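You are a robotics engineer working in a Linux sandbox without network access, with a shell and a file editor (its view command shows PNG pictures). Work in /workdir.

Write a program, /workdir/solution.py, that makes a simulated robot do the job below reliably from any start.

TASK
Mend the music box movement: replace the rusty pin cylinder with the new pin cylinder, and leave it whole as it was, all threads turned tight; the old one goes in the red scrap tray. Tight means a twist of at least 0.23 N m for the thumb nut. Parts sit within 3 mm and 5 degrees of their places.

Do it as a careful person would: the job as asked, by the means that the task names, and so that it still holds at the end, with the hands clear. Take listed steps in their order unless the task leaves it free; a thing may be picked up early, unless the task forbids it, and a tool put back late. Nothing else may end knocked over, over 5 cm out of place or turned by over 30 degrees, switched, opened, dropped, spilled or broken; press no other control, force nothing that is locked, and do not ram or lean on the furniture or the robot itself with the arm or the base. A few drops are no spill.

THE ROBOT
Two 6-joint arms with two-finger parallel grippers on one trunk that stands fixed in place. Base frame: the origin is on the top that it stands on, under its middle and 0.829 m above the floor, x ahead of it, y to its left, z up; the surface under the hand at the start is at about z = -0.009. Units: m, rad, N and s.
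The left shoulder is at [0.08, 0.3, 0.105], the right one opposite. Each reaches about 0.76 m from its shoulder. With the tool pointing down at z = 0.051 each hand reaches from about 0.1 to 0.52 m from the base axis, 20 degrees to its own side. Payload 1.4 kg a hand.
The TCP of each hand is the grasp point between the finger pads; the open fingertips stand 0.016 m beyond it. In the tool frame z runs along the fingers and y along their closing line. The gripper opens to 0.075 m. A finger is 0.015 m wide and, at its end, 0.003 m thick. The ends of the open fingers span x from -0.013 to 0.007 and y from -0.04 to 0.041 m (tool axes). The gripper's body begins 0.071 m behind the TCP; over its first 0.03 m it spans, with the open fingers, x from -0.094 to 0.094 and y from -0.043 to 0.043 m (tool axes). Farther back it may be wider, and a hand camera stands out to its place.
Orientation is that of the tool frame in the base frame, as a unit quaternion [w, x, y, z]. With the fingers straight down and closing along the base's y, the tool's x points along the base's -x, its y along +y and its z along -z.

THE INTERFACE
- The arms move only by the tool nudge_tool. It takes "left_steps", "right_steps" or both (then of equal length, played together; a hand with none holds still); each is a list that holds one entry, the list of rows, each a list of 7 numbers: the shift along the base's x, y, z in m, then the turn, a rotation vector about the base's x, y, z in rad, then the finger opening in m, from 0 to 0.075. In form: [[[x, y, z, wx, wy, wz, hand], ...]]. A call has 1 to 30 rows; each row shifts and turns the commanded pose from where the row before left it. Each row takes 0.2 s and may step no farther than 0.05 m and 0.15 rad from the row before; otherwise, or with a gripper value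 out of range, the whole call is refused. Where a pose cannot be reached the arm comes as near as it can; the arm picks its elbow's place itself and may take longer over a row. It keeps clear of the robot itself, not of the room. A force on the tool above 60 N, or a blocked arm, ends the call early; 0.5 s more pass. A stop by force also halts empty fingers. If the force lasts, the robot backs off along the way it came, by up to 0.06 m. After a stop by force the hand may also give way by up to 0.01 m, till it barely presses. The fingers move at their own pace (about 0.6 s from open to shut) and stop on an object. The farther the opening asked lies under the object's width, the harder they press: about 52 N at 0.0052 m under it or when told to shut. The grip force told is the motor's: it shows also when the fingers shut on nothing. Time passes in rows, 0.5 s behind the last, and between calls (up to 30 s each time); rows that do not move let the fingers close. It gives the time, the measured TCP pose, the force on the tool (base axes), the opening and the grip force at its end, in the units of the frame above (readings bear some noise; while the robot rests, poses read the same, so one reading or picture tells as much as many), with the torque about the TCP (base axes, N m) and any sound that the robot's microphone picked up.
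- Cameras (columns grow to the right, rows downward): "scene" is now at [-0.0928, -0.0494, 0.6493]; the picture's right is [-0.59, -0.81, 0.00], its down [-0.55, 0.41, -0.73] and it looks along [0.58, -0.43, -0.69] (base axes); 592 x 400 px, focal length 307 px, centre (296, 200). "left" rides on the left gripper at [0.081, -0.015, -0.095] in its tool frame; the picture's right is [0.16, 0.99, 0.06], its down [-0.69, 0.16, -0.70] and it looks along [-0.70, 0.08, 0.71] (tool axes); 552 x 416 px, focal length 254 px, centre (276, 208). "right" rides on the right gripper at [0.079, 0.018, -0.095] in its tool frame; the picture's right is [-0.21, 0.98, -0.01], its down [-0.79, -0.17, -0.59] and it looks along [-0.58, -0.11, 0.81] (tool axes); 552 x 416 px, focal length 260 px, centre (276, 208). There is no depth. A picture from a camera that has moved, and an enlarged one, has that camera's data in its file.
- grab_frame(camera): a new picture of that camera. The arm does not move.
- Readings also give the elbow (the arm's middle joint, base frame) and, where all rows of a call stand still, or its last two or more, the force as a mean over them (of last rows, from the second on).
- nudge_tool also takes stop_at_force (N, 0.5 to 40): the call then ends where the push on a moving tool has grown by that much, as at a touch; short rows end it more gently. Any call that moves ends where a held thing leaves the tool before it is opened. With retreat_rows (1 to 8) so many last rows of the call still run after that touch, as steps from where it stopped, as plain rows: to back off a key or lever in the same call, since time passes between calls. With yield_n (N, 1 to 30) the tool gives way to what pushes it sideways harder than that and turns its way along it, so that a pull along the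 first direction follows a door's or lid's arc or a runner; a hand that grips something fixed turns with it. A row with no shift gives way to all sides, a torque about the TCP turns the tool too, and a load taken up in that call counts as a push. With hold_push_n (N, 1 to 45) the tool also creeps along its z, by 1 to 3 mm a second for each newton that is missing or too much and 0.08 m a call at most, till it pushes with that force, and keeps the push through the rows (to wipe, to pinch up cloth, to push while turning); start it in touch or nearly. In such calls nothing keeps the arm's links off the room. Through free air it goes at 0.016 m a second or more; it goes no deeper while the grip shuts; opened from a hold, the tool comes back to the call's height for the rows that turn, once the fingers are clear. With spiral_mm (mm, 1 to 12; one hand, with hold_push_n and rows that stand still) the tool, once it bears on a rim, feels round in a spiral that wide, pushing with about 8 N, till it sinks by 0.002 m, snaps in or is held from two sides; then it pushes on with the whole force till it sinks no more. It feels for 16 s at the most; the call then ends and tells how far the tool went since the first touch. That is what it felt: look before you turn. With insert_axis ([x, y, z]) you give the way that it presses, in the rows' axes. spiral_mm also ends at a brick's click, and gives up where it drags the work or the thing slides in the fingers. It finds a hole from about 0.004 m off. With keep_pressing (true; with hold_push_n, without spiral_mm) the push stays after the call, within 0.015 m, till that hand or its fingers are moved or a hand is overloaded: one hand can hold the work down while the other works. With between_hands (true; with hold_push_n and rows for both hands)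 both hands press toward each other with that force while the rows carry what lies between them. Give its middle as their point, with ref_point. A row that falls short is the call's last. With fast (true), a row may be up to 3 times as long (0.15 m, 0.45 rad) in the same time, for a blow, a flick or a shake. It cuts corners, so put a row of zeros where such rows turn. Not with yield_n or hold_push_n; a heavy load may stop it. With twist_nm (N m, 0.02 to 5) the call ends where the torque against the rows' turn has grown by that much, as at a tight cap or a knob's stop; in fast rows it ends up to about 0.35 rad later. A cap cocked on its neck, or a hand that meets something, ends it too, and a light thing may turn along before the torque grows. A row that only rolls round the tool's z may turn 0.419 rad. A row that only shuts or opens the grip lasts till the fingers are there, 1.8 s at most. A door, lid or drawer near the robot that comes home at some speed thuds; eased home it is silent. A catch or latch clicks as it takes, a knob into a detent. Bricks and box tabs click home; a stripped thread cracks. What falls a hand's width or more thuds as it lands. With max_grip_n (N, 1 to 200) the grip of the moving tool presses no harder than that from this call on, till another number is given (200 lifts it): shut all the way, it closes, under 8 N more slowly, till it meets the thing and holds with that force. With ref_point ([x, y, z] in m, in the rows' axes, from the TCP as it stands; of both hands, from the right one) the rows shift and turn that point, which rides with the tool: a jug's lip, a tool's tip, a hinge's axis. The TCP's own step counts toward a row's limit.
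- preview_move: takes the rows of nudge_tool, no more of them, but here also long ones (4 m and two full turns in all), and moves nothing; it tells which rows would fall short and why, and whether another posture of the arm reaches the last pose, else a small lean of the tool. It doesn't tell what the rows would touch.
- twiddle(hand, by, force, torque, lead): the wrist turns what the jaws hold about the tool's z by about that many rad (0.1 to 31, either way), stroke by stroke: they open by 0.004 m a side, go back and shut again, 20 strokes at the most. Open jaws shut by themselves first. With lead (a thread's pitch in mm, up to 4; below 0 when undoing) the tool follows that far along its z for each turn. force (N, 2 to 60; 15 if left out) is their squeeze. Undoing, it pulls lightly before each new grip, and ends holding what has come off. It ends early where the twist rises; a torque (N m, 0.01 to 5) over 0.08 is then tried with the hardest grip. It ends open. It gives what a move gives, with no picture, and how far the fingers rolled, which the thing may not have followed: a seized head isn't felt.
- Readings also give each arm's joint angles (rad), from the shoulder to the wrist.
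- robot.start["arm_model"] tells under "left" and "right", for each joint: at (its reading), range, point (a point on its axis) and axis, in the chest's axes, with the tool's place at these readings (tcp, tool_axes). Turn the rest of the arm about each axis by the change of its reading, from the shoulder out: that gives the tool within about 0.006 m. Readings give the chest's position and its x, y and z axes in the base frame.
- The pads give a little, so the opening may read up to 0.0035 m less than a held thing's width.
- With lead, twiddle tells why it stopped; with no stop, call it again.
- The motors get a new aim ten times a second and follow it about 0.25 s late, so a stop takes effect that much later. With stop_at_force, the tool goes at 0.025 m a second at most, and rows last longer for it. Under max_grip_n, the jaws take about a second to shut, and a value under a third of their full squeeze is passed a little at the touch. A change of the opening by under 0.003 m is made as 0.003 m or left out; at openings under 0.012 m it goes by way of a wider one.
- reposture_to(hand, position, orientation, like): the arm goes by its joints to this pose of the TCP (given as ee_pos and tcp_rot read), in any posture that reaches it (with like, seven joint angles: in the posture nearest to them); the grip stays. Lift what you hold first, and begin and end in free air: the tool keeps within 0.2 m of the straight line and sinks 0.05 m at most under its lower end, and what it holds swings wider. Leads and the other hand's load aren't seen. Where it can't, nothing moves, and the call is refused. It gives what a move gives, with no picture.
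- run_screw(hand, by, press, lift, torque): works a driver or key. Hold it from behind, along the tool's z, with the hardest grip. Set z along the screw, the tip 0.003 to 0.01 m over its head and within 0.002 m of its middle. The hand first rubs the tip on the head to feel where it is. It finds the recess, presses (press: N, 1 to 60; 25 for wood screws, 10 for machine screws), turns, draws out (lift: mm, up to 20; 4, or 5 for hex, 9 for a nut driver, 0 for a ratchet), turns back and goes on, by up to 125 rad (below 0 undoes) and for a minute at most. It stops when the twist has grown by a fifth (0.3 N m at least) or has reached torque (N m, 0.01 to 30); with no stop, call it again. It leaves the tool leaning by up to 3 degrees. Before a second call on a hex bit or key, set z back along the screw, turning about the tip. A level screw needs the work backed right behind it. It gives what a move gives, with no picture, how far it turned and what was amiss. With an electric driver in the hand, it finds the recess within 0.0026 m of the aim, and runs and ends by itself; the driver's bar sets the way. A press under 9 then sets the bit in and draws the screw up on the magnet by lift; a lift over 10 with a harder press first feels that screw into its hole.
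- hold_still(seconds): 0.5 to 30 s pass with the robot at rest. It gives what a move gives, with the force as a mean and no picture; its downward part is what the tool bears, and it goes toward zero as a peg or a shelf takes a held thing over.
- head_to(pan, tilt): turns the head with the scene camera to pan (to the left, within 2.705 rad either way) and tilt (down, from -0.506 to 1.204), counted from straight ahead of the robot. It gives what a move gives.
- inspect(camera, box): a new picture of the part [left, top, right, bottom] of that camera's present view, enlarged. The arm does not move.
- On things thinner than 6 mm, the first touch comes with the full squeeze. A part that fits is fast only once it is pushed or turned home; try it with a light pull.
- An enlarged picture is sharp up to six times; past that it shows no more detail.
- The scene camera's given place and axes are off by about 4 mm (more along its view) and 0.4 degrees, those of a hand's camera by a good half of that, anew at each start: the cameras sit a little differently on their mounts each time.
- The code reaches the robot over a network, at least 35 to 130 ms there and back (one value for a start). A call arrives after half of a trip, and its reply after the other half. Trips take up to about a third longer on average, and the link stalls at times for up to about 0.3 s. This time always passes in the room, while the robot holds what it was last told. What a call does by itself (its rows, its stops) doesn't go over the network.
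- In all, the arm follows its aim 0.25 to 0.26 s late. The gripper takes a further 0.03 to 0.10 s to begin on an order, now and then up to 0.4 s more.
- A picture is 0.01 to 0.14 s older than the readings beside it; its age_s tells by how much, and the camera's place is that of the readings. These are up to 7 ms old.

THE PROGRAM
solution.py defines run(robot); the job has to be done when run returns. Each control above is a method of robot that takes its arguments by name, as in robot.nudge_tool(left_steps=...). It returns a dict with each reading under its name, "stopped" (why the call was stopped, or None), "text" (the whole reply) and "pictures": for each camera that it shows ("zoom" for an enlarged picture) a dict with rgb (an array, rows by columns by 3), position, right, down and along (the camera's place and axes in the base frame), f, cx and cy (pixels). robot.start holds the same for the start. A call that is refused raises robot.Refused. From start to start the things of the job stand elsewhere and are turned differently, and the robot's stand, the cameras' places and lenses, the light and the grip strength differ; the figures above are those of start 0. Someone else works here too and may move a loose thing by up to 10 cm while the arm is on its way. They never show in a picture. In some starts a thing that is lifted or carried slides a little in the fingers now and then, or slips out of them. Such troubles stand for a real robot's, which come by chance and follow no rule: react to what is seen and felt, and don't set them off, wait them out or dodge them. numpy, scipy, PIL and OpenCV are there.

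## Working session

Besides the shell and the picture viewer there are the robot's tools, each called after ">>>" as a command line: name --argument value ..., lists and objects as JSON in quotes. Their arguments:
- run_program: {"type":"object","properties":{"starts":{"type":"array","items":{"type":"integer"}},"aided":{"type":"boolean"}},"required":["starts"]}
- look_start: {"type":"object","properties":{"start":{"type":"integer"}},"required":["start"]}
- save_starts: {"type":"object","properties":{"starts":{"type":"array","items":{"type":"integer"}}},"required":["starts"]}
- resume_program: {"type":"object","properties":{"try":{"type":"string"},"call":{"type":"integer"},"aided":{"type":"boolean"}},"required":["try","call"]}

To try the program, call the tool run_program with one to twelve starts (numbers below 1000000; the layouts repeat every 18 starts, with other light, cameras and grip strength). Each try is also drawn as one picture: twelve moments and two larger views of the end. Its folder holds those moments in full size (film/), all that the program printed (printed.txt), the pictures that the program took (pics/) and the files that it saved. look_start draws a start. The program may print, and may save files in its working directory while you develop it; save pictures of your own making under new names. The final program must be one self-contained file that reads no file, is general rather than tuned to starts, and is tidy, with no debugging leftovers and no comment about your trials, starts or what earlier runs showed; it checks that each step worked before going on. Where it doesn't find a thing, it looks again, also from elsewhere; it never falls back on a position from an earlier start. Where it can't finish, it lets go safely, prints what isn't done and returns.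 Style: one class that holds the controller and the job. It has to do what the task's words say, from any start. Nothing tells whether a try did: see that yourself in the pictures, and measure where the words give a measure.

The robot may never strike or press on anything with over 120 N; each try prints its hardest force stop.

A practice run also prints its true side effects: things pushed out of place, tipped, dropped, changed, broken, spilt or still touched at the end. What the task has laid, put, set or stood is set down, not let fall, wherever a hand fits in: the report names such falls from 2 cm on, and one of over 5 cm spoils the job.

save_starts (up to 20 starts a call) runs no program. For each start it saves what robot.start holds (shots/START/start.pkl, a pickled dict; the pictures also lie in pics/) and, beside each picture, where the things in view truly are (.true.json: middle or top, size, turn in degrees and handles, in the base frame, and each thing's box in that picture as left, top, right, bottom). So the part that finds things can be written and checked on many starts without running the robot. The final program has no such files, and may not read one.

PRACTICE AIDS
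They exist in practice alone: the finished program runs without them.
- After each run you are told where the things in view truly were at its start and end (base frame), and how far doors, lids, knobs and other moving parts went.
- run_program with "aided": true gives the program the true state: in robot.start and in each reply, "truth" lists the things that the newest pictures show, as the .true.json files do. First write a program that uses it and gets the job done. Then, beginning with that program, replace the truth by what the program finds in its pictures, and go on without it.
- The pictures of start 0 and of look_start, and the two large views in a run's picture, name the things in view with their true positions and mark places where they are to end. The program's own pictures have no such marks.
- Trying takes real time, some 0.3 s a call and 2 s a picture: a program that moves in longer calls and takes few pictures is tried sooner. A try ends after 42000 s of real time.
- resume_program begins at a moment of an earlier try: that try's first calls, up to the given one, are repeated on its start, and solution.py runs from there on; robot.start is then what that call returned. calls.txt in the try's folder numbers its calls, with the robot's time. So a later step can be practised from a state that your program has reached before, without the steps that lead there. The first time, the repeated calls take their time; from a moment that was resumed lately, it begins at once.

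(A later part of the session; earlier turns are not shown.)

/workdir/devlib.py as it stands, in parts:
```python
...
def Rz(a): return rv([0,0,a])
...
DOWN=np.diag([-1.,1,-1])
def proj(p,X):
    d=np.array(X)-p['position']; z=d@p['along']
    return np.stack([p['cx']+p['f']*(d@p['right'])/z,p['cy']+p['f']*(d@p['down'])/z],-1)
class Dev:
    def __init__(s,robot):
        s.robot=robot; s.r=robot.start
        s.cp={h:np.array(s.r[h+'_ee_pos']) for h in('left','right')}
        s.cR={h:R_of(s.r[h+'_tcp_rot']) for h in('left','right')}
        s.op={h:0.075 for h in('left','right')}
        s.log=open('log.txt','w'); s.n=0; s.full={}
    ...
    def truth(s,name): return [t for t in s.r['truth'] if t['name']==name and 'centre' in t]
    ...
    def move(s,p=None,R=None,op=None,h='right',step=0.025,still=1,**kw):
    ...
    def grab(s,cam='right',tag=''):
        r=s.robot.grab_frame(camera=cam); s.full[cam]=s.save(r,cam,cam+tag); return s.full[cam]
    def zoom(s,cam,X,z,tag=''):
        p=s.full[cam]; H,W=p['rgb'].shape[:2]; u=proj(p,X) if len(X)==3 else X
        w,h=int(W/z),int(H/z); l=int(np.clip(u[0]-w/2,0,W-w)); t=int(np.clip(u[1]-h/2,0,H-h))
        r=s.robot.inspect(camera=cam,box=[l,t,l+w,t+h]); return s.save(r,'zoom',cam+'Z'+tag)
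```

View /workdir/pics/a.png

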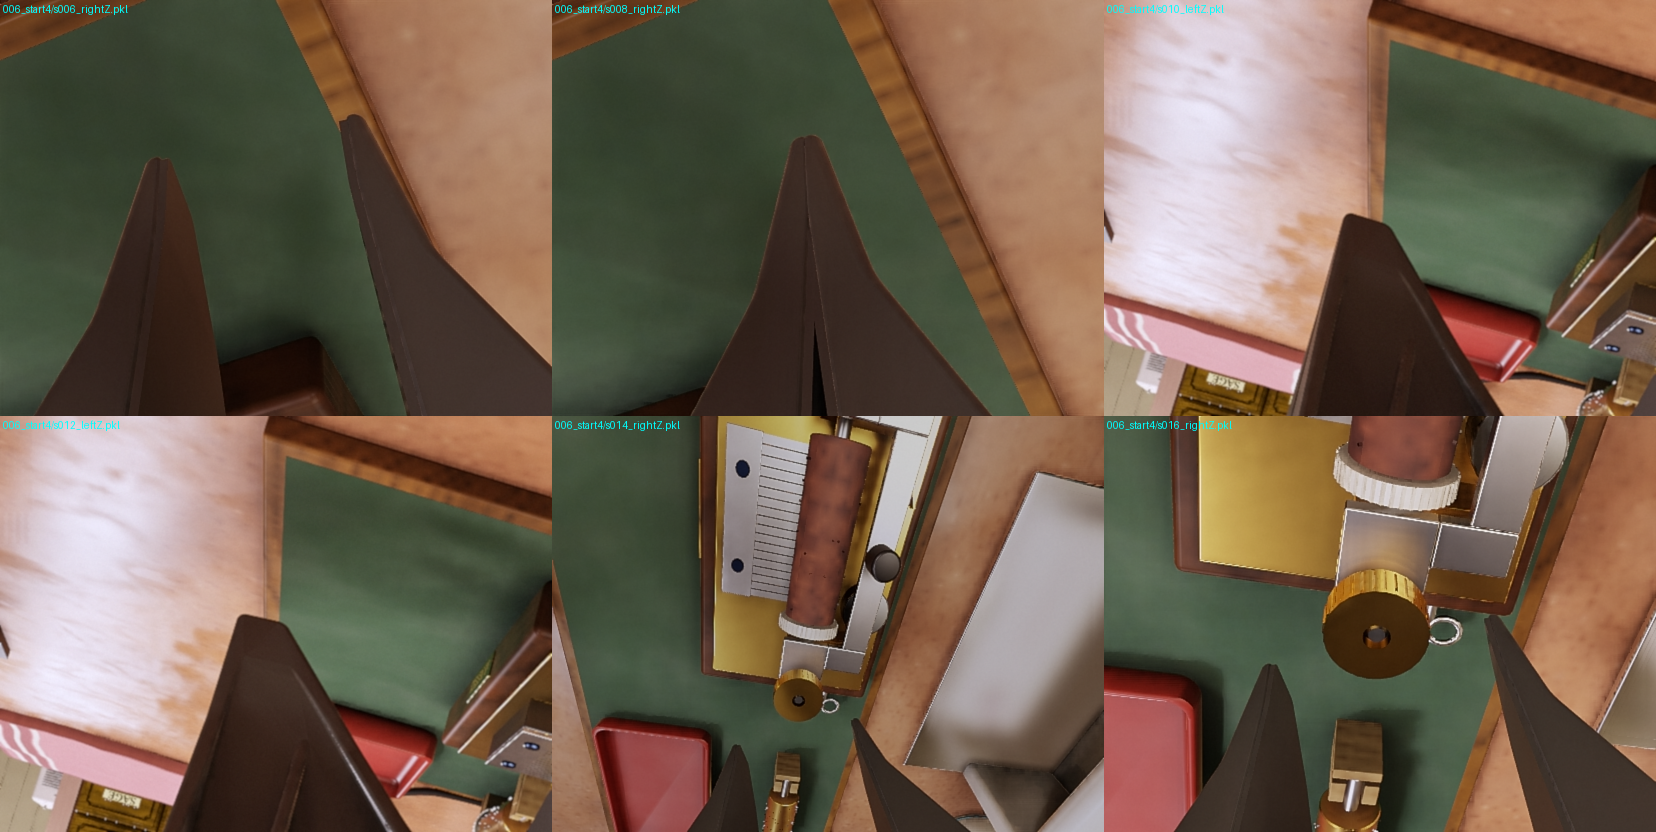

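```bash
cd /workdir; mkdir -p src; cat > src/a_geom.py <<'E'
import cv2
import numpy as np
from scipy.spatial.transform import Rotation

MM = 0.001
UP = np.array([0.0, 0.0, 1.0])


# ---------------------------------------------------------------- poses

def turn(vector):
    return Rotation.from_rotvec(vector).as_matrix()


def turn_of(matrix):
    return Rotation.from_matrix(matrix[:3, :3]).as_rotvec()


def pose(place=(0, 0, 0), axes=None):
    out = np.eye(4)
    out[:3, 3] = place
    if axes is not None:
        out[:3, :3] = axes[:3, :3]
    return out


def flat(place, yaw):
    return pose(place, turn(yaw * UP))


def inverse(frame):
    return pose(-frame[:3, :3].T @ frame[:3, 3], frame[:3, :3].T)


def carry(frame, points):
    return np.asarray(points, float) @ frame[:3, :3].T + frame[:3, 3]


def shifted(frame, shift, spin=(0, 0, 0)):
    return pose(frame[:3, 3] + shift, turn(spin) @ frame[:3, :3])


def between(start, end):
    """Shift and rotation vector, in base axes, that lead from one pose to the other."""
    return np.r_[end[:3, 3] - start[:3, 3], turn_of(end[:3, :3] @ start[:3, :3].T)]


def yaw_of(frame):
    """Heading of a frame, taken from its y axis."""
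    return np.arctan2(-frame[0, 1], frame[1, 1])


def wrap(angle, period=2 * np.pi):
    return (angle + period / 2) % period - period / 2


def length(vector):
    return np.linalg.norm(vector, axis=-1)


def unit(vector):
    return vector / np.maximum(length(vector)[..., None], 1e-12)


# ---------------------------------------------------------------- shapes

def prism(low, high):
    """Convex solid between two rings of corners (mm): its planes, and its edges with their two faces."""
    low, high = np.asarray(low, float) * MM, np.asarray(high, float) * MM
    low2, high2, count = np.roll(low, -1, 0), np.roll(high, -1, 0), len(low)
    cap = np.cross(low[1] - low[0], low[2] - low[1])
    normals = unit(np.vstack([np.cross(high2 - low, high - low2), cap, cap]))
    on = np.vstack([(low + low2 + high + high2) / 4, low[0], high[0]])
    normals *= np.sign(np.sum(normals * (on - (low + high).mean(0) / 2), 1))[:, None]
    side = normals[:count]
    caps = np.repeat(normals[count:], count, 0)
    edges = np.stack([np.vstack([low, high, low]), np.vstack([low2, high2, high]),
                      np.tile(side, (3, 1)), np.vstack([caps, np.roll(side, 1, 0)])], 1)
    return {"normals": normals, "offsets": np.sum(normals * on, 1), "edges": edges,
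            "corners": np.vstack([low, high])}


def oblong(x0, x1, y0, y1, z):
    return [(x0, y0, z), (x1, y0, z), (x1, y1, z), (x0, y1, z)]


def box(x0, x1, y0, y1, z0, z1):
    return prism(oblong(x0, x1, y0, y1, z0), oblong(x0, x1, y0, y1, z1))


def circle(a, b, radius, level):
    count = 48 if radius > 8 else 20
    angles = np.arange(count) * 2 * np.pi / count
    radius = radius * (1 + (np.pi / count) ** 2 / 3)
    return np.c_[a + radius * np.cos(angles), b + radius * np.sin(angles), np.full(count, level)]


def post(x, y, radius, z0, z1):
    return prism(circle(x, y, radius, z0), circle(x, y, radius, z1))


def roller(x, z, radius, y0, y1):
    return prism(circle(x, z, radius, y0)[:, [0, 2, 1]], circle(x, z, radius, y1)[:, [0, 2, 1]])


def scaled(shape, scale):
    return [{"normals": s["normals"], "offsets": s["offsets"] * scale, "corners": s["corners"] * scale,
             "edges": s["edges"] * np.array([scale, scale, 1, 1])[:, None]} for s in shape]


def hidden(points, eye, bodies):
    """Which points lie behind any of the bodies, each a (shape, pose), as seen from the eye."""
    out = np.zeros(len(points), bool)
    for shape, frame in bodies:
        back = inverse(frame)
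        start = carry(back, points)
        rays = unit(carry(back, eye) - start)
        for solid in shape:
            middle = solid["corners"].mean(0)
            reach = length(solid["corners"] - middle).max()
            near = np.flatnonzero(~out & (length(np.cross(middle - start, rays)) < reach))
            room = solid["offsets"] - 0.03 * MM - start[near] @ solid["normals"].T
            rate = rays[near] @ solid["normals"].T + 1e-12
            enter = np.where(rate < 0, room / rate, 0).max(1, initial=0)
            out[near] = enter < np.where(rate > 0, room / rate, np.inf).min(1, initial=np.inf)
    return out


# ---------------------------------------------------------------- pictures

def make_view(picture, camera=None):
    if camera is None:
        camera = pose(picture["position"], Rotation.from_matrix(
            np.c_[picture["right"], picture["down"], picture["along"]]).as_matrix())
    rgb = np.asarray(picture["rgb"], np.uint8)
    logs = np.log(cv2.GaussianBlur(rgb.astype(np.float32), (0, 0), 0.7) + 40)
    tones = logs @ np.float32([[0.33, 1.2, 0.4], [0.34, -1.2, 0.4], [0.33, 0, -0.8]])
    return {"rgb": rgb, "tones": tones, "camera": camera, "f": picture["f"],
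            "centre": np.array([picture["cx"] - 0.5, picture["cy"] - 0.5]), "size": np.array(rgb.shape[1::-1])}


def project(view, points):
    local = carry(inverse(view["camera"]), points)
    return view["centre"] + view["f"] * local[..., :2] / np.maximum(local[..., 2:], 0.01)


def on_level(view, pixels, height):
    """Where the rays of these pixels meet a level plane."""
    flat_rays = (np.asarray(pixels, float) - view["centre"]) / view["f"]
    rays = np.concatenate([flat_rays, np.ones_like(flat_rays[..., :1])], -1) @ view["camera"][:3, :3].T
    eye = view["camera"][:3, 3]
    return eye + rays * (height - eye[2]) / np.minimum(rays[..., 2:], -0.02)


def within(view, pixels, margin=3):
    return np.all((pixels > margin) & (pixels < view["size"] - 1 - margin), -1)


def pick(image, pixels):
    pixels = np.float32(pixels)
    rows = pixels.reshape(len(pixels), -1, 2)
    got = cv2.remap(image, rows[..., 0], rows[..., 1], cv2.INTER_LINEAR, borderMode=cv2.BORDER_REPLICATE)
    return got.reshape(pixels.shape[:-1] + image.shape[2:])


def outline(view, shape, frame, others=(), spacing=4):
    """Points along the edges of a shape that the view shows, and the edges' directions, in the shape's axes."""
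    edges = np.concatenate([solid["edges"] for solid in shape])
    eye = carry(inverse(frame), view["camera"][:3, 3])
    facing = np.sum(edges[:, 2:] * (eye - edges[:, :1]), 2) > 0
    sharp = np.sum(edges[:, 2] * edges[:, 3], 1) < 0.7
    keep = (facing[:, 0] ^ facing[:, 1]) | (sharp & facing[:, 0])
    ends = project(view, carry(frame, edges[:, :2]))
    spans = np.minimum(length(ends[:, 1] - ends[:, 0]), 1500) * keep
    total = np.cumsum(spans)
    marks = np.arange(spacing / 2, total[-1], spacing)
    index = np.searchsorted(total, marks)
    along = edges[index, 1] - edges[index, 0]
    share = ((total[index] - marks) / spans[index])[:, None]
    points = edges[index, 1] - along * share
    shown = within(view, project(view, carry(frame, points)))
    proud = points + 0.02 * MM * (edges[index, 2] + edges[index, 3])
    shown[shown] = ~hidden(carry(frame, proud[shown]), view["camera"][:3, 3], [(shape, frame), *others])
    outline.last = (index[shown], share[shown])  # DEV
    return points[shown], unit(along[shown])


def across(view, points, directions):
    """Pixels of edge points, and the edges' normals in the picture."""
    pixels = project(view, points)
    along = unit(project(view, points + 0.1 * MM * directions) - pixels)
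    return pixels, np.c_[-along[:, 1], along[:, 0]]


def nearest_edges(view, pixels, normals, reach):
    """For each edge point, the distance along its normal to the likeliest edge, and that edge's weight."""
    steps = np.arange(-np.ceil(reach) - 2, np.ceil(reach) + 3)
    line = pixels[:, None] + steps[:, None] * normals[:, None]
    side = 1.5 * np.c_[-normals[:, 1], normals[:, 0]][:, None]
    profile = sum(pick(view["tones"], line + k * side) for k in (-1, 0, 1)) / 3
    slope = length(profile[:, 2:] - profile[:, :-2])
    before, here, after = slope[:, :-2], slope[:, 1:-1], slope[:, 2:]
    strength = here ** 2 / (here ** 2 + 0.1 ** 2) * ((here >= before) & (here > after))
    best = np.argmax(strength * (1 + here) * np.exp(-(steps[2:-2] / reach) ** 2), 1)
    at = np.arange(len(best)), best
    fine = (before[at] - after[at]) / np.minimum(2 * (before[at] + after[at] - 2 * here[at]), -1e-6)
    return steps[2:-2][best] + np.clip(fine, -0.5, 0.5), strength[at]


def fit(views, shape, guess, leeway, others=(), reaches=(8, 5, 3, 2), start=None):
    """Moves a shape till its edges lie on the pictures' edges.

    leeway: how far the guess may be off along and about each base axis.
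    Returns the pose and the share of the outline that the pictures bear out.
    """
    frame, stiff, support = guess if start is None else start, np.diag(1 / np.square(leeway)), 0.0
    for reach in reaches:
        matches = []
        for view in views:
            points, directions = outline(view, shape, frame, others)
            if len(points) >= 8:
                pixels, normals = across(view, carry(frame, points), directions @ frame[:3, :3].T)
                offset, weight = nearest_edges(view, pixels, normals, reach)
                matches.append((view, points, pixels + offset[:, None] * normals, normals, weight))
        if not matches:
            return frame, 0.0
        for _ in range(5):
            matrix, pull, borne = stiff.copy(), stiff @ between(frame, guess), []
            for view, points, targets, normals, weight in matches:
                world = carry(frame, points)
                local = carry(inverse(view["camera"]), world)
                miss = np.sum((targets - project(view, world)) * normals, 1)
                slope = np.c_[normals, -np.sum(normals * local[:, :2], 1) / local[:, 2]]
                slope = slope * view["f"] / local[:, 2:] @ view["camera"][:3, :3].T
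                rows = np.c_[slope, np.cross(world - frame[:3, 3], slope)]
                trust = 0.2 * weight / (1 + (miss / (0.4 * reach)) ** 2) ** 2
                matrix += rows.T @ (rows * trust[:, None])
                pull += rows.T @ (trust * miss)
                borne.append(weight * np.exp(-(miss / 1.5) ** 2))
            step = np.linalg.solve(matrix, pull)
            frame = shifted(frame, step[:3], step[3:])
        support = float(np.concatenate(borne).mean())
    return frame, support
E
cat > tools/shapefit.py <<'E'
import sys,glob,pickle; sys.path[:0]=['/workdir','/workdir/src']
from a_geom import *
np.set_printoptions(precision=2,suppress=True,linewidth=200)
def draw(view,bodies,sc=1,others=()):
    im=cv2.resize(view['rgb'],None,fx=sc,fy=sc,interpolation=cv2.INTER_CUBIC)
    cols=[(0,255,255),(255,0,255),(0,255,0),(0,80,255),(255,0,0),(255,255,255),(255,255,0),(255,128,0)]
    for i,(s,f) in enumerate(bodies):
        p,_=outline(view,s,f,[b for j,b in enumerate(bodies) if j!=i]+list(others),spacing=3/sc)
        for u in (project(view,carry(f,p))+.5)*sc-.5: im[int(round(u[1])),int(round(u[0]))]=cols[i%8]
    return im
def sheet(ims,cols,out):
    h=max(i.shape[0] for i in ims);w=max(i.shape[1] for i in ims)
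    M=np.zeros((h*((len(ims)+cols-1)//cols),w*cols,3),np.uint8)
    for k,i in enumerate(ims): M[k//cols*h:k//cols*h+i.shape[0],k%cols*w:k%cols*w+i.shape[1]]=i
    cv2.imwrite(out,M[...,::-1])
def refine(build,P,views,free=None,reaches=(6,4,3,2,2),camsig=(.02,.02,.02,.1,.1,.1),psig=2.0):
    """build(P,view)->bodies; views share a camera correction by view['group']"""
    free=list(free or P); groups=sorted({v['group'] for v in views}); n=len(free); N=n+6*len(groups); P0=dict(P)
    for v in views: v.setdefault('cam0',v['camera'].copy())
    def edges(P,v): return [carry(f,np.concatenate([s['edges'][:,:2] for s in sh])) for sh,f in build(P,v)]
    for reach in reaches:
        data=[]; cache={}
        for v in views:
            B=build(P,v); key=v.get('key')
            if key not in cache:
                E0=edges(P,v); cache[key]=(E0,[[ (a-b)/0.01 for a,b in zip(edges({**P,k:P[k]+0.01},v),E0)] for k in free])
            E0,dE=cache[key]
            for i,(s,f) in enumerate(B):
                p,d=outline(v,s,f,[b for j,b in enumerate(B) if j!=i]+v.get('others',[]),3); idx,sh=outline.last
                if len(p)<3: continue
                W=carry(f,p); px,nr=across(v,W,d@f[:3,:3].T); off,w=nearest_edges(v,px,nr,reach)
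                L=carry(inverse(v['camera']),W)
                sl=np.c_[nr,-np.sum(nr*L[:,:2],1)/L[:,2]]*v['f']/L[:,2:]@v['camera'][:3,:3].T
                J=np.zeros((len(p),N))
                for k in range(n): J[:,k]=np.sum(sl*(dE[k][i][idx,1]*(1-sh)+dE[k][i][idx,0]*sh),1)
                g=n+6*groups.index(v['group']); J[:,g:g+6]=-np.c_[sl,np.cross(W-v['camera'][:3,3],sl)]
                data.append((J,off,w))
        J,off,w=[np.concatenate(x) for x in zip(*data)]
        pr=np.r_[np.full(n,1/psig**2),np.tile(1/np.square(camsig),len(groups))]
        x0=np.r_[[P0[k]-P[k] for k in free],np.concatenate([next(between(v['camera'],v['cam0']) for v in views if v['group']==g) for g in groups])]
        x=np.zeros(N)
        for _ in range(8):
            r=off-J@x; t=0.2*w/(1+(r/(0.4*reach))**2)**2
            H=J.T@(J*t[:,None])+np.diag(pr); x=np.linalg.solve(H,J.T@(t*off)+pr*x0)
        for k,dx in zip(free,x): P[k]+=dx
        for v in views:
            g=n+6*groups.index(v['group']); v['camera']=shifted(v['camera'],x[g:g+3],x[g+3:g+6])
        print('reach',reach,'support %.3f'%np.mean(w*np.exp(-(r/1.5)**2)),'med %.2f'%np.median(np.abs(r[w>.5])))
    sd=np.sqrt(np.diag(np.linalg.inv(H)))
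    print(', '.join('%s=%.2f%s'%(k,P[k],'?' if s>.2 else '') for k,s in zip(free,sd)))
    return P
def tool_of(d,h='right'):
    q=d[h+'_tcp_rot']; return pose(d[h+'_ee_pos'],Rotation.from_quat([*q[1:],q[0]]).as_matrix())
def load(f):
    d=pickle.load(open(f,'rb')); v=make_view(d['pic']); v['d']=d; v['file']=f; return v
E
cat > /tmp/f1.py <<'E'
import sys; sys.path.insert(0,'/workdir/tools')
from shapefit import *
ims=[]
for f in sorted(glob.glob('runs/006_start4/s00[1-4]*.pkl')):
    v=load(f); v['camera']=inverse(tool_of(v['d']))@v['camera']; o=v['d']['right_opening']/2
    im=v['rgb'].copy()
    for s in(-1,1):
        for z in (16,0,-20,-40,-60):
            u=project(v,np.array([0,s*o,z*MM])); cv2.circle(im,tuple(int(a) for a in u),2,(0,255,255),-1)
    ims.append(im)
for f in sorted(glob.glob('runs/006_start4/s01[12]*left*.pkl')):
    v=load(f); v['camera']=inverse(tool_of(v['d']))@v['camera']; o=v['d']['right_opening']/2
    # rectify on plane y=o
    xs,zs=np.meshgrid(np.arange(552)*.2-55.2,np.arange(416)*.2-50)
    px=project(v,np.stack([xs*MM,xs*0+o,zs*MM],-1)); im=pick(v['rgb'],px).copy()
    im[::50]=(0,255,255); im[:,26::50]=(0,255,255); ims.append(im)
sheet(ims,3,'pics/a.png')
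E
python3 /tmp/f1.py
```

```text
(no output)
```

View /workdir/pics/a.png

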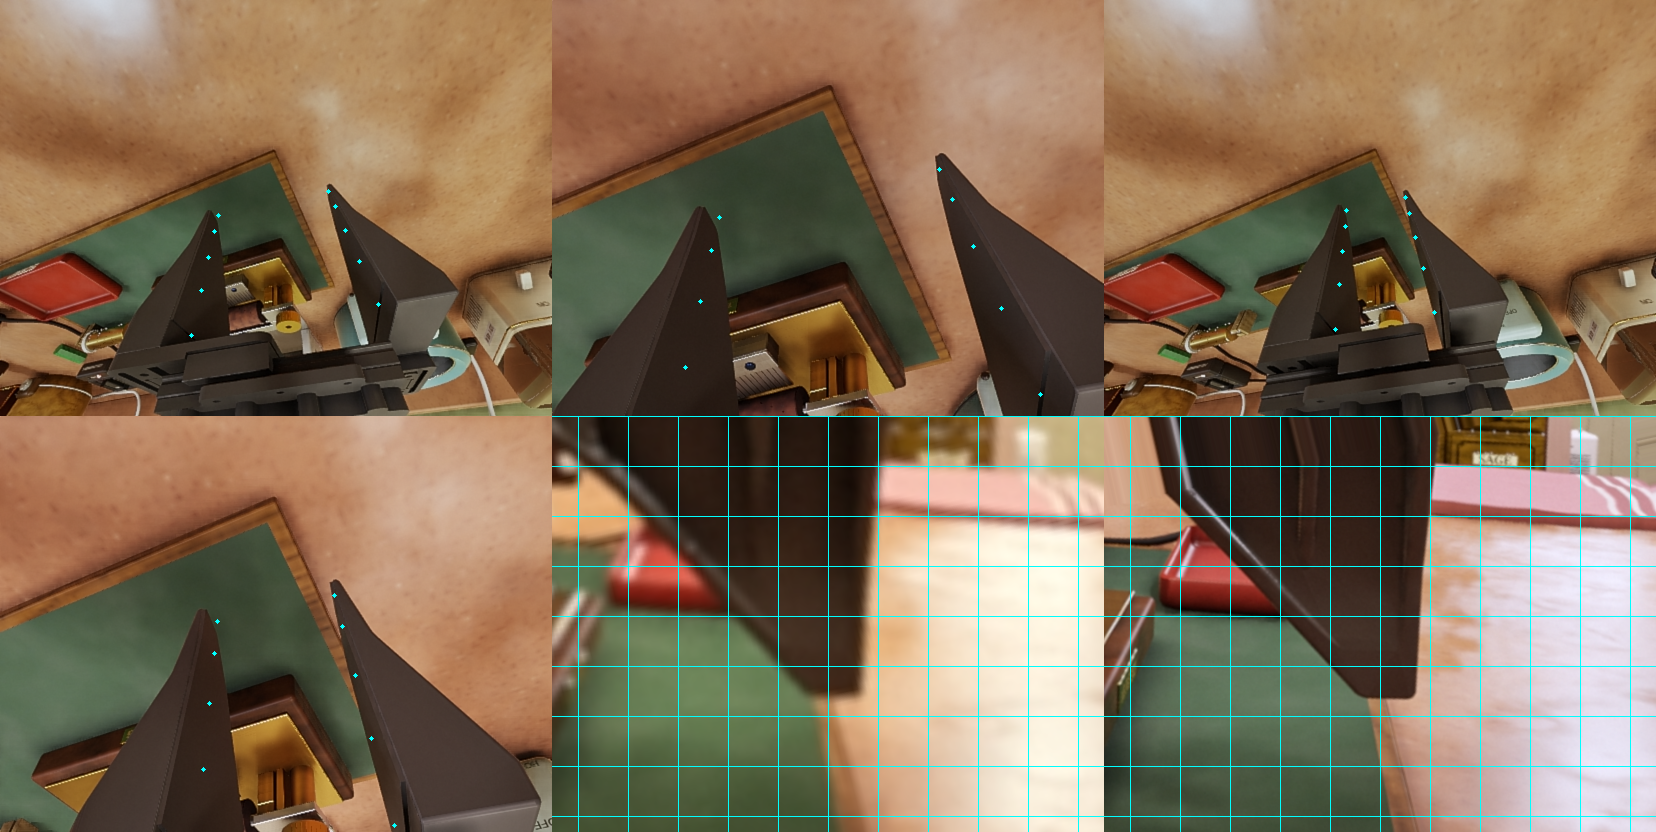

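```bash
cd /workdir; cat > /tmp/f2.py <<'E'
import sys; sys.path.insert(0,'/workdir/tools')
from shapefit import *
views=[]
for f in sorted(glob.glob('runs/006_start4/s00[2468]*.pkl'))+sorted(glob.glob('runs/006_start4/s01[46]*.pkl'))+glob.glob('runs/004_start4/s01[456]*.pkl')*0:
    v=load(f); v['camera']=inverse(tool_of(v['d']))@v['camera']; v['key']=v['d']['right_opening']*500; v['group']=4; views.append(v)
for v in views: v['camera']=views[0]['camera'].copy()
for s in [0]+list(range(2,18)):
    d=pickle.load(open(f'shots/{s}/start.pkl','rb')); v=make_view(d['pictures']['right']); v['camera']=inverse(tool_of(d))@v['camera']; v['key']=37.5; v['group']=s+100; views.append(v)
P=dict(a0=-4,b0=6,t0=2.5,z1=-3,a1=-20,b1=7,t1=6.5,z2=-22,a2=-38,b2=8.5,t2=16,b3=10,t3=29,g=0.,g2=0.)
def build(P,v):
    o=v['key']; out=[]
    for s in(-1,1):
        r=[oblong(P['a0'],P['b0'],s*(o+P['g']),s*(o+P['t0']),16),oblong(P['a1'],P['b1'],s*(o+P['g']),s*(o+P['t1']),P['z1']),oblong(P['a2'],P['b2'],s*(o+P['g']),s*(o+P['t2']),P['z2'])]
        out+=[prism(a,b) for a,b in zip(r,r[1:])]
    return [(out,np.eye(4))]
for v in views[:6]:
    pass
def pre():
  for g in {v['group'] for v in views}:
    vs=[v for v in views if v['group']==g]; v=vs[0]; 
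    for w in vs: w.setdefault('cam0',w['camera'].copy())
    f,s=fit([v],build(P,v)[0][0],np.eye(4),[.003]*3+[1e-5]*3,reaches=(12,8,5,3))
    for w in vs: w['camera']=inverse(f)@w['camera']
pre()
refine(build,P,views,free='a0 b0 t0 z1 a1 b1 t1 a2 b2 t2 g'.split(),reaches=(12,8,6,4,3,2,2),camsig=(.002,)*3+(.004,)*3,psig=3)
print(np.array([between(v['cam0'],v['camera']) for v in views[5:]])*1000)
sheet([draw(v,build(P,v)) for v in views[:6]],3,'pics/a.png')
E
python3 /tmp/f2.py
```

```text
reach 12 support 0.252 med 1.84
reach 8 support 0.273 med 1.27
reach 6 support 0.296 med 1.02
reach 4 support 0.337 med 0.71
reach 3 support 0.361 med 0.57
reach 2 support 0.361 med 0.48
reach 2 support 0.362 med 0.47
a0=-5.04?, b0=4.67?, t0=3.07, z1=9.10?, a1=-12.59?, b1=4.85?, t1=3.70, a2=-35.05?, b2=6.44?, t2=9.71, g=0.08
[[-3.28  1.33  2.35 -3.66 -0.7   1.72]
 [-0.92 -2.5   0.9   0.88 -0.21  1.09]
 [ 1.34  0.01 -0.05  0.09  0.54  0.2 ]
 [-2.37 -0.56  2.25  0.04 -0.11 -0.1 ]
 [-2.08  1.06  1.38 -0.29 -0.17 -0.78]
 [-1.   -1.39  2.66  0.13  0.51  0.74]
 [ 3.38 -0.13 -1.45  0.2   0.81  0.55]
 [-0.1  -3.07  1.42  1.37  0.5   1.2 ]
 [ 1.06  0.47  1.03 -0.42  0.73  0.08]
 [ 2.16  0.07  0.37 -0.05  0.94  0.29]
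 [ 2.67  1.24 -2.29 -0.67  0.21  0.31]
 [ 0.01 -0.96 -0.37  0.44 -0.03  0.4 ]
 [-1.6  -0.86  2.4  -0.05  0.4   0.25]
 [ 0.32 -0.73 -1.07 -0.02 -0.29  0.81]
 [-3.09 -0.7   0.94  0.2  -0.92  0.06]
 [-1.69  0.54 -0.89  0.24 -1.   -0.46]
 [-0.16 -2.89  0.05  1.33  0.02  1.13]
 [ 3.65 -2.65 -1.34  1.08  0.85  1.58]]
```

View /workdir/pics/a.png

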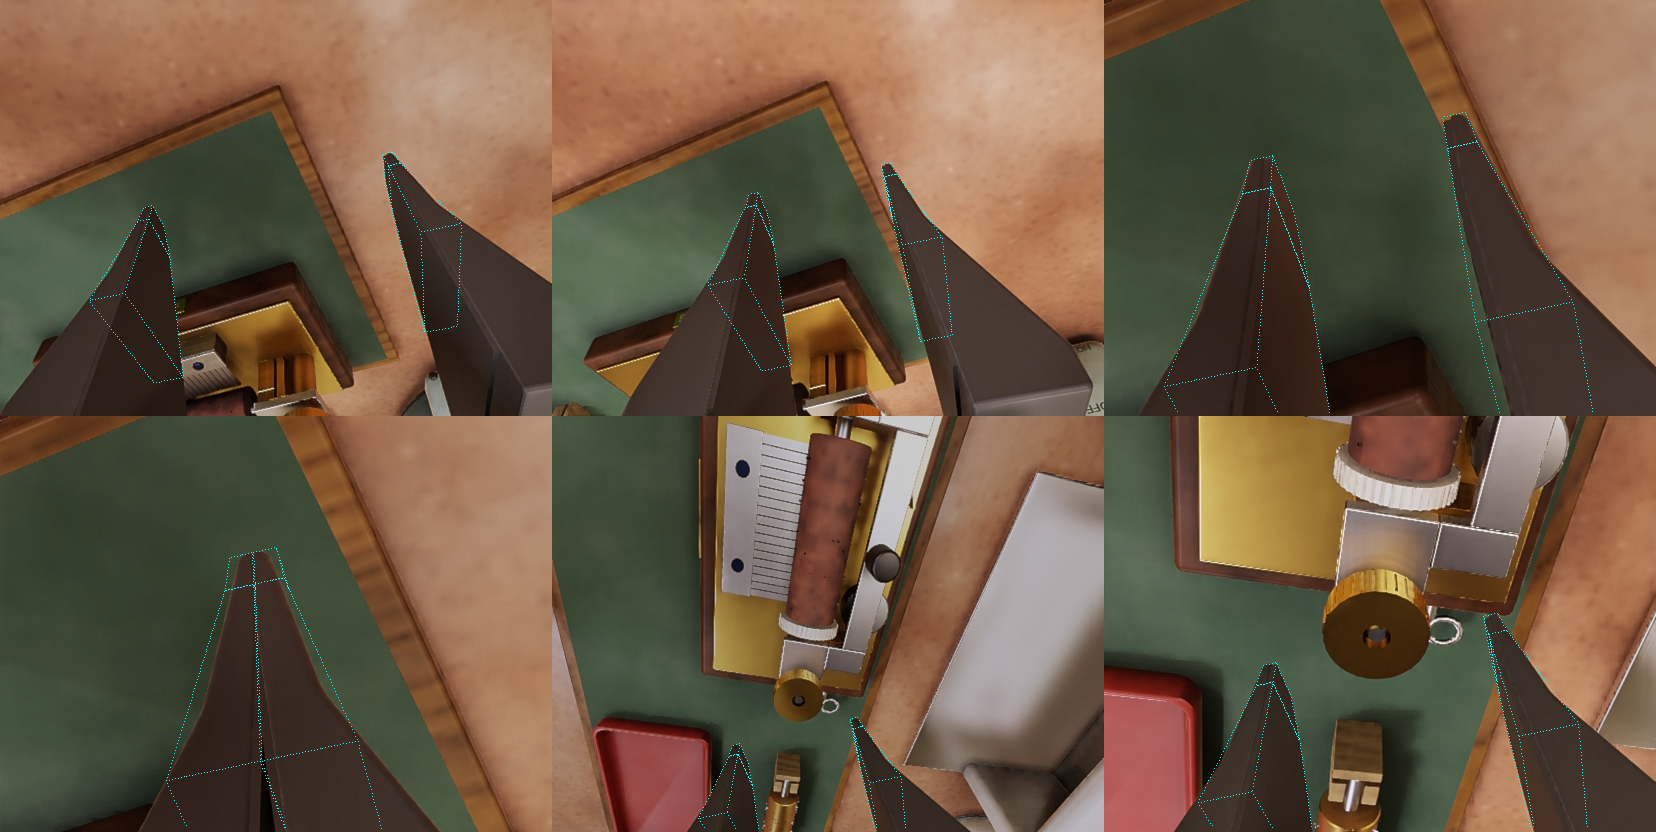

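```bash
cd /workdir; cat > exp.py <<'E'
def run(robot):
    d=Dev(robot)
    cy=d.truth('rusty pin cylinder')[0]; c=np.array(cy['centre']); yaw=np.radians(cy['yaw']+90)
    new=np.array(d.truth('new pin cylinder')[0]['centre'])
    robot.head_to(pan=-0.4,tilt=0.95); d.grab('scene'); d.zoom('scene',c,5); d.zoom('scene',c+[-0.03,-0.09,-0.03],2.2)
    M=Rz(yaw)
    d.move(c+M@[-0.0,0,0.085],M@DOWN,op=0.05); d.grab(); d.zoom('right',c,1.7)
    d.move(c+M@[0,0.063,0.05],M@DOWN,op=0.04); d.grab(); d.zoom('right',c,1.4)
    d.move(c+M@[0,-0.063,0.05],M@DOWN); d.grab()
    d.move(c+M@[0,-0.063,0.05],M@Rz(0.9)@DOWN); d.grab()
    d.move(c+M@[0,-0.063,0.05],M@DOWN); d.grab()
    d.move(c+M@[0,-0.063,0.05],M@Rz(-0.9)@DOWN); d.grab()
    d.move(c+M@[0,-0.063,0.05],M@DOWN); d.grab()
    d.move(c+M@[0,-0.063,0.075],M@DOWN); d.grab()
    d.move(new+[0,0,0.07],M@DOWN); d.grab(); d.zoom('right',new,2.5)
    d.move(new+[0,0,0.10],M@DOWN)
    d.move(c+M@[-0.11,-0.03,0.07],M@DOWN,op=0.06)
    d.move(c+M@[-0.11,-0.03,0.01],M@DOWN,op=0.06); d.grab(); d.zoom('right',np.array(d.r['right_ee_pos']),3)
E
cat devlib.py exp.py > solution.py
```

```text
(no output)
```

>>> run_program --starts '[0,7,11,16]' --aided true

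```text
start 0: the program ran to its end; ended at 26 s after 30 calls; force stops 0; side effects: none; picture: runs/007_start0/film.png
truly, at the start (base frame, m): new pin cylinder middle [0.328, -0.382, 0.022], turned -93.0 degrees; bearing keeper middle [0.32, -0.17, 0.056], turned -82.0 degrees; thumb nut middle [0.302, -0.108, 0.058], turned 149.0 degrees; thumb nut middle [0.32, -0.234, 0.057], turned -82.0 degrees; rusty pin cylinder middle [0.311, -0.171, 0.042], turned -82.0 degrees; hair dryer switch middle [0.348, 0.252, 0.038], turned to -0.0 degrees (shut 0.0, open 50.0); hot roller middle [0.358, 0.309, 0.021], turned 87.0 degrees; nail lamp button middle [0.514, -0.295, 0.1], slid to -0.0 (shut 0.0, open 0.003); hair dryer middle [0.329, 0.22, 0.026], turned -93.0 degrees; cleaner start button middle [0.437, 0.395, 0.016], slid to -0.0 (shut 0.0, open 0.003); nail lamp middle [0.497, -0.239, 0.043], turned -93.0 degrees; roller heater lid middle [0.517, 0.196, 0.092], turned to -0.0 degrees (shut 0.0, open 95.0); repair board middle [0.286, -0.258, 0.008], turned -93.0 degrees; music box movement middle [0.305, -0.172, 0.03], turned -82.0 degrees; ultrasonic cleaner lid middle [0.511, 0.441, 0.09], turned to -0.0 degrees (shut 0.0, open 100.0); roller heater middle [0.518, 0.196, 0.026], turned -93.0 degrees
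truly, at the end (base frame, m): new pin cylinder middle [0.328, -0.382, 0.022], turned -93.0 degrees; bearing keeper middle [0.32, -0.17, 0.056], turned -82.0 degrees; thumb nut middle [0.302, -0.108, 0.058], turned 149.0 degrees; thumb nut middle [0.32, -0.234, 0.057], turned -82.0 degrees; rusty pin cylinder middle [0.311, -0.171, 0.042], turned -82.0 degrees; red scrap tray top [0.231, -0.374, 0.002], turned -93.0 degrees; hair dryer switch middle [0.348, 0.252, 0.038], turned to -0.0 degrees (shut 0.0, open 50.0); hot roller middle [0.358, 0.309, 0.021], turned 87.0 degrees; repair board middle [0.286, -0.258, 0.008], turned -93.0 degrees; music box movement middle [0.305, -0.172, 0.03], turned -82.0 degrees; hair dryer middle [0.329, 0.22, 0.026], turned -93.0 degrees; cleaner start button middle [0.437, 0.395, 0.016], slid to -0.0 (shut 0.0, open 0.003); roller heater lid middle [0.517, 0.196, 0.092], turned to -0.0 degrees (shut 0.0, open 95.0); red scrap tray middle [0.231, -0.374, 0.006], turned -93.0 degrees; ultrasonic cleaner lid middle [0.511, 0.441, 0.09], turned to -0.0 degrees (shut 0.0, open 100.0); roller heater middle [0.518, 0.196, 0.026], turned -93.0 degrees
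truly, parts that move: hair dryer switch turns from 0 (shut) to 50 (open) degrees: -0 at the start, -0 to -0 on the way, -0 at the end; nail lamp button slides from 0 (shut) to 3 (open) mm: -0 at the start, -0 to -0 on the way, -0 at the end; cleaner start button slides from 0 (shut) to 3 (open) mm: -0 at the start, -0 to -0 on the way, -0 at the end; roller heater lid turns from 0 (shut) to 95 (open) degrees: -0 at the start, -0 to -0 on the way, -0 at the end; ultrasonic cleaner lid turns from 0 (shut) to 100 (open) degrees: -0 at the start, -0 to -0 on the way, -0 at the end; wax heat dial turns from 0 (shut) to 140 (open) degrees: 0 at the start, 0 to 0 on the way, 0 at the end

start 7: the program ran to its end; ended at 25 s after 30 calls; force stops 0; side effects: none; picture: runs/007_start7/film.png
truly, at the start (base frame, m): new pin cylinder middle [0.335, -0.4, 0.03], turned -92.0 degrees; bearing keeper middle [0.343, -0.2, 0.064], turned -92.0 degrees; thumb nut middle [0.336, -0.137, 0.065], turned -171.0 degrees; thumb nut middle [0.333, -0.263, 0.065], turned -92.0 degrees; rusty pin cylinder middle [0.334, -0.2, 0.05], turned -92.0 degrees; hot roller middle [0.363, 0.298, 0.03], turned 106.0 degrees; hair dryer switch middle [0.344, 0.232, 0.047], turned to -0.0 degrees (shut 0.0, open 50.0); nail lamp button middle [0.52, -0.311, 0.108], slid to -0.0 (shut 0.0, open 0.003); cleaner start button middle [0.429, 0.376, 0.025], slid to -0.0 (shut 0.0, open 0.003); nail lamp middle [0.502, -0.256, 0.052], turned -92.0 degrees; music box movement middle [0.329, -0.2, 0.039], turned -92.0 degrees; hair dryer middle [0.325, 0.199, 0.035], turned -92.0 degrees; repair board middle [0.291, -0.28, 0.017], turned -92.0 degrees; roller heater lid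 middle [0.514, 0.179, 0.101], turned to -0.0 degrees (shut 0.0, open 95.0); ultrasonic cleaner lid middle [0.502, 0.424, 0.099], turned to -0.0 degrees (shut 0.0, open 100.0); hair dryer cord middle [0.566, 0.324, 0.055]
truly, at the end (base frame, m): new pin cylinder middle [0.335, -0.4, 0.03], turned -92.0 degrees; bearing keeper middle [0.343, -0.2, 0.064], turned -92.0 degrees; thumb nut middle [0.336, -0.137, 0.065], turned -171.0 degrees; thumb nut middle [0.333, -0.263, 0.065], turned -92.0 degrees; rusty pin cylinder middle [0.334, -0.2, 0.05], turned -92.0 degrees; red scrap tray top [0.24, -0.395, 0.011], turned -92.0 degrees; hot roller middle [0.363, 0.298, 0.03], turned 106.0 degrees; repair board middle [0.291, -0.28, 0.017], turned -92.0 degrees; hair dryer switch middle [0.344, 0.232, 0.047], turned to -0.0 degrees (shut 0.0, open 50.0); music box movement middle [0.329, -0.2, 0.039], turned -92.0 degrees; cleaner start button middle [0.429, 0.376, 0.025], slid to -0.0 (shut 0.0, open 0.003); hair dryer middle [0.325, 0.199, 0.035], turned -92.0 degrees; roller heater lid middle [0.514, 0.179, 0.101], turned to -0.0 degrees (shut 0.0, open 95.0); ultrasonic cleaner lid middle [0.502, 0.424, 0.099], turned to -0.0 degrees (shut 0.0, open 100.0); red scrap tray middle [0.24, -0.395, 0.015], turned -92.0 degrees; hair dryer cord middle [0.566, 0.324, 0.055]
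truly, parts that move: hair dryer switch turns from 0 (shut) to 50 (open) degrees: -0 at the start, -0 to -0 on the way, -0 at the end; nail lamp button slides from 0 (shut) to 3 (open) mm: -0 at the start, -0 to -0 on the way, -0 at the end; cleaner start button slides from 0 (shut) to 3 (open) mm: -0 at the start, -0 to -0 on the way, -0 at the end; roller heater lid turns from 0 (shut) to 95 (open) degrees: -0 at the start, -0 to -0 on the way, -0 at the end; ultrasonic cleaner lid turns from 0 (shut) to 100 (open) degrees: -0 at the start, -0 to -0 on the way, -0 at the end; wax heat dial turns from 0 (shut) to 140 (open) degrees: 0 at the start, 0 to 0 on the way, 0 at the end

start 11: the program ran to its end; ended at 26 s after 30 calls; force stops 0; side effects: none; picture: runs/007_start11/film.png
truly, at the start (base frame, m): new pin cylinder middle [0.389, -0.275, 0.014], turned -177.0 degrees; bearing keeper middle [0.381, -0.091, 0.057], turned -95.0 degrees; thumb nut middle [0.378, -0.029, 0.059], turned 129.0 degrees; thumb nut middle [0.366, -0.151, 0.058], turned -95.0 degrees; rusty pin cylinder middle [0.372, -0.09, 0.044], turned -95.0 degrees; red scrap tray top [0.277, -0.292, 0.007], turned -91.0 degrees; hair dryer switch middle [0.368, 0.333, 0.043], turned to -0.0 degrees (shut 0.0, open 50.0); hair dryer middle [0.35, 0.3, 0.031], turned -91.0 degrees; hot roller middle [0.376, 0.39, 0.025], turned 89.0 degrees; roller heater lid middle [0.539, 0.283, 0.097], turned to -0.0 degrees (shut 0.0, open 95.0); roller heater switch middle [0.468, 0.209, 0.023], turned to -0.0 degrees (shut 0.0, open 50.0); red scrap tray middle [0.277, -0.292, 0.011], turned -91.0 degrees; roller heater middle [0.54, 0.283, 0.03], turned -91.0 degrees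; nail lamp button middle [0.554, -0.207, 0.104], slid to -0.0 (shut 0.0, open 0.003); repair board middle [0.324, -0.18, 0.012], turned -91.0 degrees; curling wand cord middle [0.547, -0.379, 0.044]
truly, at the end (base frame, m): new pin cylinder middle [0.389, -0.275, 0.014], turned -177.0 degrees; bearing keeper middle [0.381, -0.091, 0.057], turned -95.0 degrees; thumb nut middle [0.378, -0.029, 0.059], turned 129.0 degrees; thumb nut middle [0.366, -0.151, 0.058], turned -95.0 degrees; rusty pin cylinder middle [0.372, -0.09, 0.044], turned -95.0 degrees; red scrap tray top [0.277, -0.292, 0.007], turned -91.0 degrees; hair dryer switch middle [0.368, 0.333, 0.043], turned to -0.0 degrees (shut 0.0, open 50.0); repair board middle [0.324, -0.18, 0.012], turned -91.0 degrees; music box movement middle [0.367, -0.09, 0.033], turned -95.0 degrees; hair dryer middle [0.35, 0.3, 0.031], turned -91.0 degrees; hot roller middle [0.376, 0.39, 0.025], turned 89.0 degrees; roller heater lid middle [0.539, 0.283, 0.097], turned to -0.0 degrees (shut 0.0, open 95.0); roller heater switch middle [0.468, 0.209, 0.023], turned to -0.0 degrees (shut 0.0, open 50.0); roller heater middle [0.54, 0.283, 0.03], turned -91.0 degrees; red scrap tray middle [0.277, -0.292, 0.011], turned -91.0 degrees; cleaner start button middle [0.451, 0.479, 0.02], slid to -0.0 (shut 0.0, open 0.003)
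truly, parts that move: hair dryer switch turns from 0 (shut) to 50 (open) degrees: -0 at the start, -0 to -0 on the way, -0 at the end; roller heater lid turns from 0 (shut) to 95 (open) degrees: -0 at the start, -0 to -0 on the way, -0 at the end; roller heater switch turns from 0 (shut) to 50 (open) degrees: -0 at the start, -0 to -0 on the way, -0 at the end; nail lamp button slides from 0 (shut) to 3 (open) mm: -0 at the start, -0 to -0 on the way, -0 at the end; wax heat dial turns from 0 (shut) to 140 (open) degrees: 0 at the start, 0 to 0 on the way, 0 at the end; cleaner start button slides from 0 (shut) to 3 (open) mm: -0 at the start, -0 to -0 on the way, -0 at the end

start 16: the program ran to its end; ended at 26 s after 30 calls; force stops 0; side effects: none; picture: runs/007_start16/film.png
truly, at the start (base frame, m): new pin cylinder middle [0.42, -0.215, 0.025], turned -79.0 degrees; bearing keeper middle [0.387, -0.003, 0.058], turned -86.0 degrees; thumb nut middle [0.373, 0.057, 0.06], turned -60.0 degrees; thumb nut middle [0.383, -0.065, 0.059], turned 19.0 degrees; rusty pin cylinder middle [0.378, -0.004, 0.045], turned -86.0 degrees; red scrap tray top [0.328, -0.23, 0.007], turned -79.0 degrees; roller heater switch middle [0.415, 0.3, 0.023], turned to -0.0 degrees (shut 0.0, open 50.0); roller heater lid middle [0.469, 0.387, 0.097], turned to -0.0 degrees (shut 0.0, open 95.0); curling wand switch middle [0.366, -0.392, 0.04], turned to -0.0 degrees (shut 0.0, open 50.0); red scrap tray middle [0.328, -0.23, 0.01], turned -79.0 degrees; roller heater middle [0.47, 0.387, 0.03], turned -79.0 degrees; wax heat dial middle [0.417, 0.147, 0.035], turned to 0.0 degrees (shut 0.0, open 140.0); wax warmer middle [0.503, 0.164, 0.033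], turned -79.0 degrees; hair dryer middle [0.281, 0.366, 0.031], turned -79.0 degrees; rechargeable cell middle [0.497, -0.4, 0.004], turned -75.0 degrees; curling wand middle [0.39, -0.489, 0.014], turned -79.0 degrees
truly, at the end (base frame, m): new pin cylinder middle [0.42, -0.215, 0.025], turned -79.0 degrees; bearing keeper middle [0.387, -0.003, 0.058], turned -86.0 degrees; thumb nut middle [0.373, 0.057, 0.06], turned -60.0 degrees; thumb nut middle [0.383, -0.065, 0.059], turned 19.0 degrees; rusty pin cylinder middle [0.378, -0.004, 0.045], turned -86.0 degrees; red scrap tray top [0.328, -0.23, 0.007], turned -79.0 degrees; roller heater switch middle [0.415, 0.3, 0.023], turned to -0.0 degrees (shut 0.0, open 50.0); repair board middle [0.352, -0.11, 0.012], turned -79.0 degrees; roller heater lid middle [0.469, 0.387, 0.097], turned to -0.0 degrees (shut 0.0, open 95.0); red scrap tray middle [0.328, -0.23, 0.01], turned -79.0 degrees; roller heater middle [0.47, 0.387, 0.03], turned -79.0 degrees; music box movement middle [0.373, -0.004, 0.033], turned -86.0 degrees; hair dryer switch middle [0.292, 0.401, 0.043], turned to -0.0 degrees (shut 0.0, open 50.0); wax heat dial middle [0.417, 0.147, 0.035], turned to 0.0 degrees (shut 0.0, open 140.0); wax warmer middle [0.503, 0.164, 0.033], turned -79.0 degrees; hair dryer middle [0.281, 0.366, 0.031], turned -79.0 degrees
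truly, parts that move: roller heater switch turns from 0 (shut) to 50 (open) degrees: -0 at the start, -0 to -0 on the way, -0 at the end; roller heater lid turns from 0 (shut) to 95 (open) degrees: -0 at the start, -0 to -0 on the way, -0 at the end; curling wand switch turns from 0 (shut) to 50 (open) degrees: -0 at the start, -0 to -0 on the way, -0 at the end; wax heat dial turns from 0 (shut) to 140 (open) degrees: 0 at the start, 0 to 0 on the way, 0 at the end; hair dryer switch turns from 0 (shut) to 50 (open) degrees: -0 at the start, -0 to -0 on the way, -0 at the end
```

```bash
cd /workdir; cat > /tmp/f2.py <<'E'
import sys; sys.path.insert(0,'/workdir/tools')
from shapefit import *
views=[]
def add(fs,g):
    vs=[]
    for f in fs:
        v=load(f); v['camera']=inverse(tool_of(v['d']))@v['camera']; v['key']=v['d']['right_opening']*500; v['group']=g; vs.append(v)
    for v in vs: v['camera']=vs[0]['camera'].copy()
    views.extend(vs)
add(sorted(glob.glob('runs/006_start4/s00[246]*.pkl'))+sorted(glob.glob('runs/006_start4/s01[46]*.pkl')),4)
for s in (0,7,11,16): add(sorted(glob.glob(f'runs/007_start{s}/s*rightZ.pkl'))[::-1],s)
for s in [2,3,5,6,8,9,10,12,13,14,15,17]:
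    d=pickle.load(open(f'shots/{s}/start.pkl','rb')); v=make_view(d['pictures']['right']); v['camera']=inverse(tool_of(d))@v['camera']; v['key']=37.5; v['group']=s+100; views.append(v)
P=dict(a0=-5,b0=4.6,t0=2.7,z1=-8,a1=-22,b1=6,t1=6.5,z2=-30,a2=-38,b2=7,t2=14,g=0.,g1=0.,g2=0.)
def build(P,v):
    o=v['key']; out=[]
    for s in(-1,1):
        r=[oblong(P['a0'],P['b0'],s*(o+P['g']),s*(o+P['t0']),16),oblong(P['a1'],P['b1'],s*(o+P['g1']),s*(o+P['t1']),P['z1']),oblong(P['a2'],P['b2'],s*(o+P['g2']),s*(o+P['t2']),P['z2'])]
        a,b=prism(r[0],r[1]),prism(r[1],r[2]); a['edges']=a['edges'][np.r_[0:4,8:12]]; b['edges']=b['edges'][8:]
        out+=[a,b]
    return [(out,np.eye(4))]
def pre():
  for g in {v['group'] for v in views}:
    vs=[v for v in views if v['group']==g]; v=vs[0]; 
    for w in vs: w.setdefault('cam0',w['camera'].copy())
    f,s=fit([v],build(P,v)[0][0],np.eye(4),[.003]*3+[1e-5]*3,reaches=(12,8,5,3))
    for w in vs: w['camera']=inverse(f)@w['camera']
pre()
refine(build,P,views,free='a0 b0 t0 a1 b1 t1 a2 b2 t2'.split(),reaches=(8,6,4),camsig=(.002,)*3+(.004,)*3,psig=3)
refine(build,P,views,free='a0 b0 t0 z1 a1 b1 t1 a2 b2 t2 g g1 g2'.split(),reaches=(4,3,2,2),camsig=(.002,)*3+(.004,)*3,psig=3)
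first={}
for v in views: first.setdefault(v['group'],v)
A=np.array([between(v['cam0'],v['camera']) for v in first.values()])*1000; print(A[:5],A.mean(0),A.std(0))
sheet([draw(v,build(P,v)) for v in [views[2]]+list(first.values())[:5]],3,'pics/a.png')
E
python3 /tmp/f2.py
```

```text
reach 8 support 0.418 med 0.67
reach 6 support 0.443 med 0.59
reach 4 support 0.464 med 0.52
a0=-6.78?, b0=4.68?, t0=2.96, a1=-25.54?, b1=5.84?, t1=6.07, a2=-39.00?, b2=8.22?, t2=11.76
reach 4 support 0.499 med 0.41
reach 3 support 0.511 med 0.36
reach 2 support 0.507 med 0.31
reach 2 support 0.508 med 0.30
a0=-6.69?, b0=4.65?, t0=2.98, z1=-10.79?, a1=-29.82?, b1=5.27?, t1=7.30, a2=-45.44?, b2=5.60?, t2=14.91?, g=-0.02, g1=0.62, g2=1.83
[[-3.1   1.39  2.94 -2.31 -1.98  0.73]
 [ 3.43 -0.09 -5.03  0.74 -1.08  1.64]
 [ 0.73  0.81  2.23 -0.89  1.1   0.37]
 [-0.37 -1.46 -1.27 -4.07  0.56 -1.44]
 [ 2.56 -1.22 -3.34  2.05 -0.59  1.61]] [ 0.36 -0.33  0.34 -0.31  0.18  0.34] [2.38 1.04 2.38 1.25 0.84 0.84]
```

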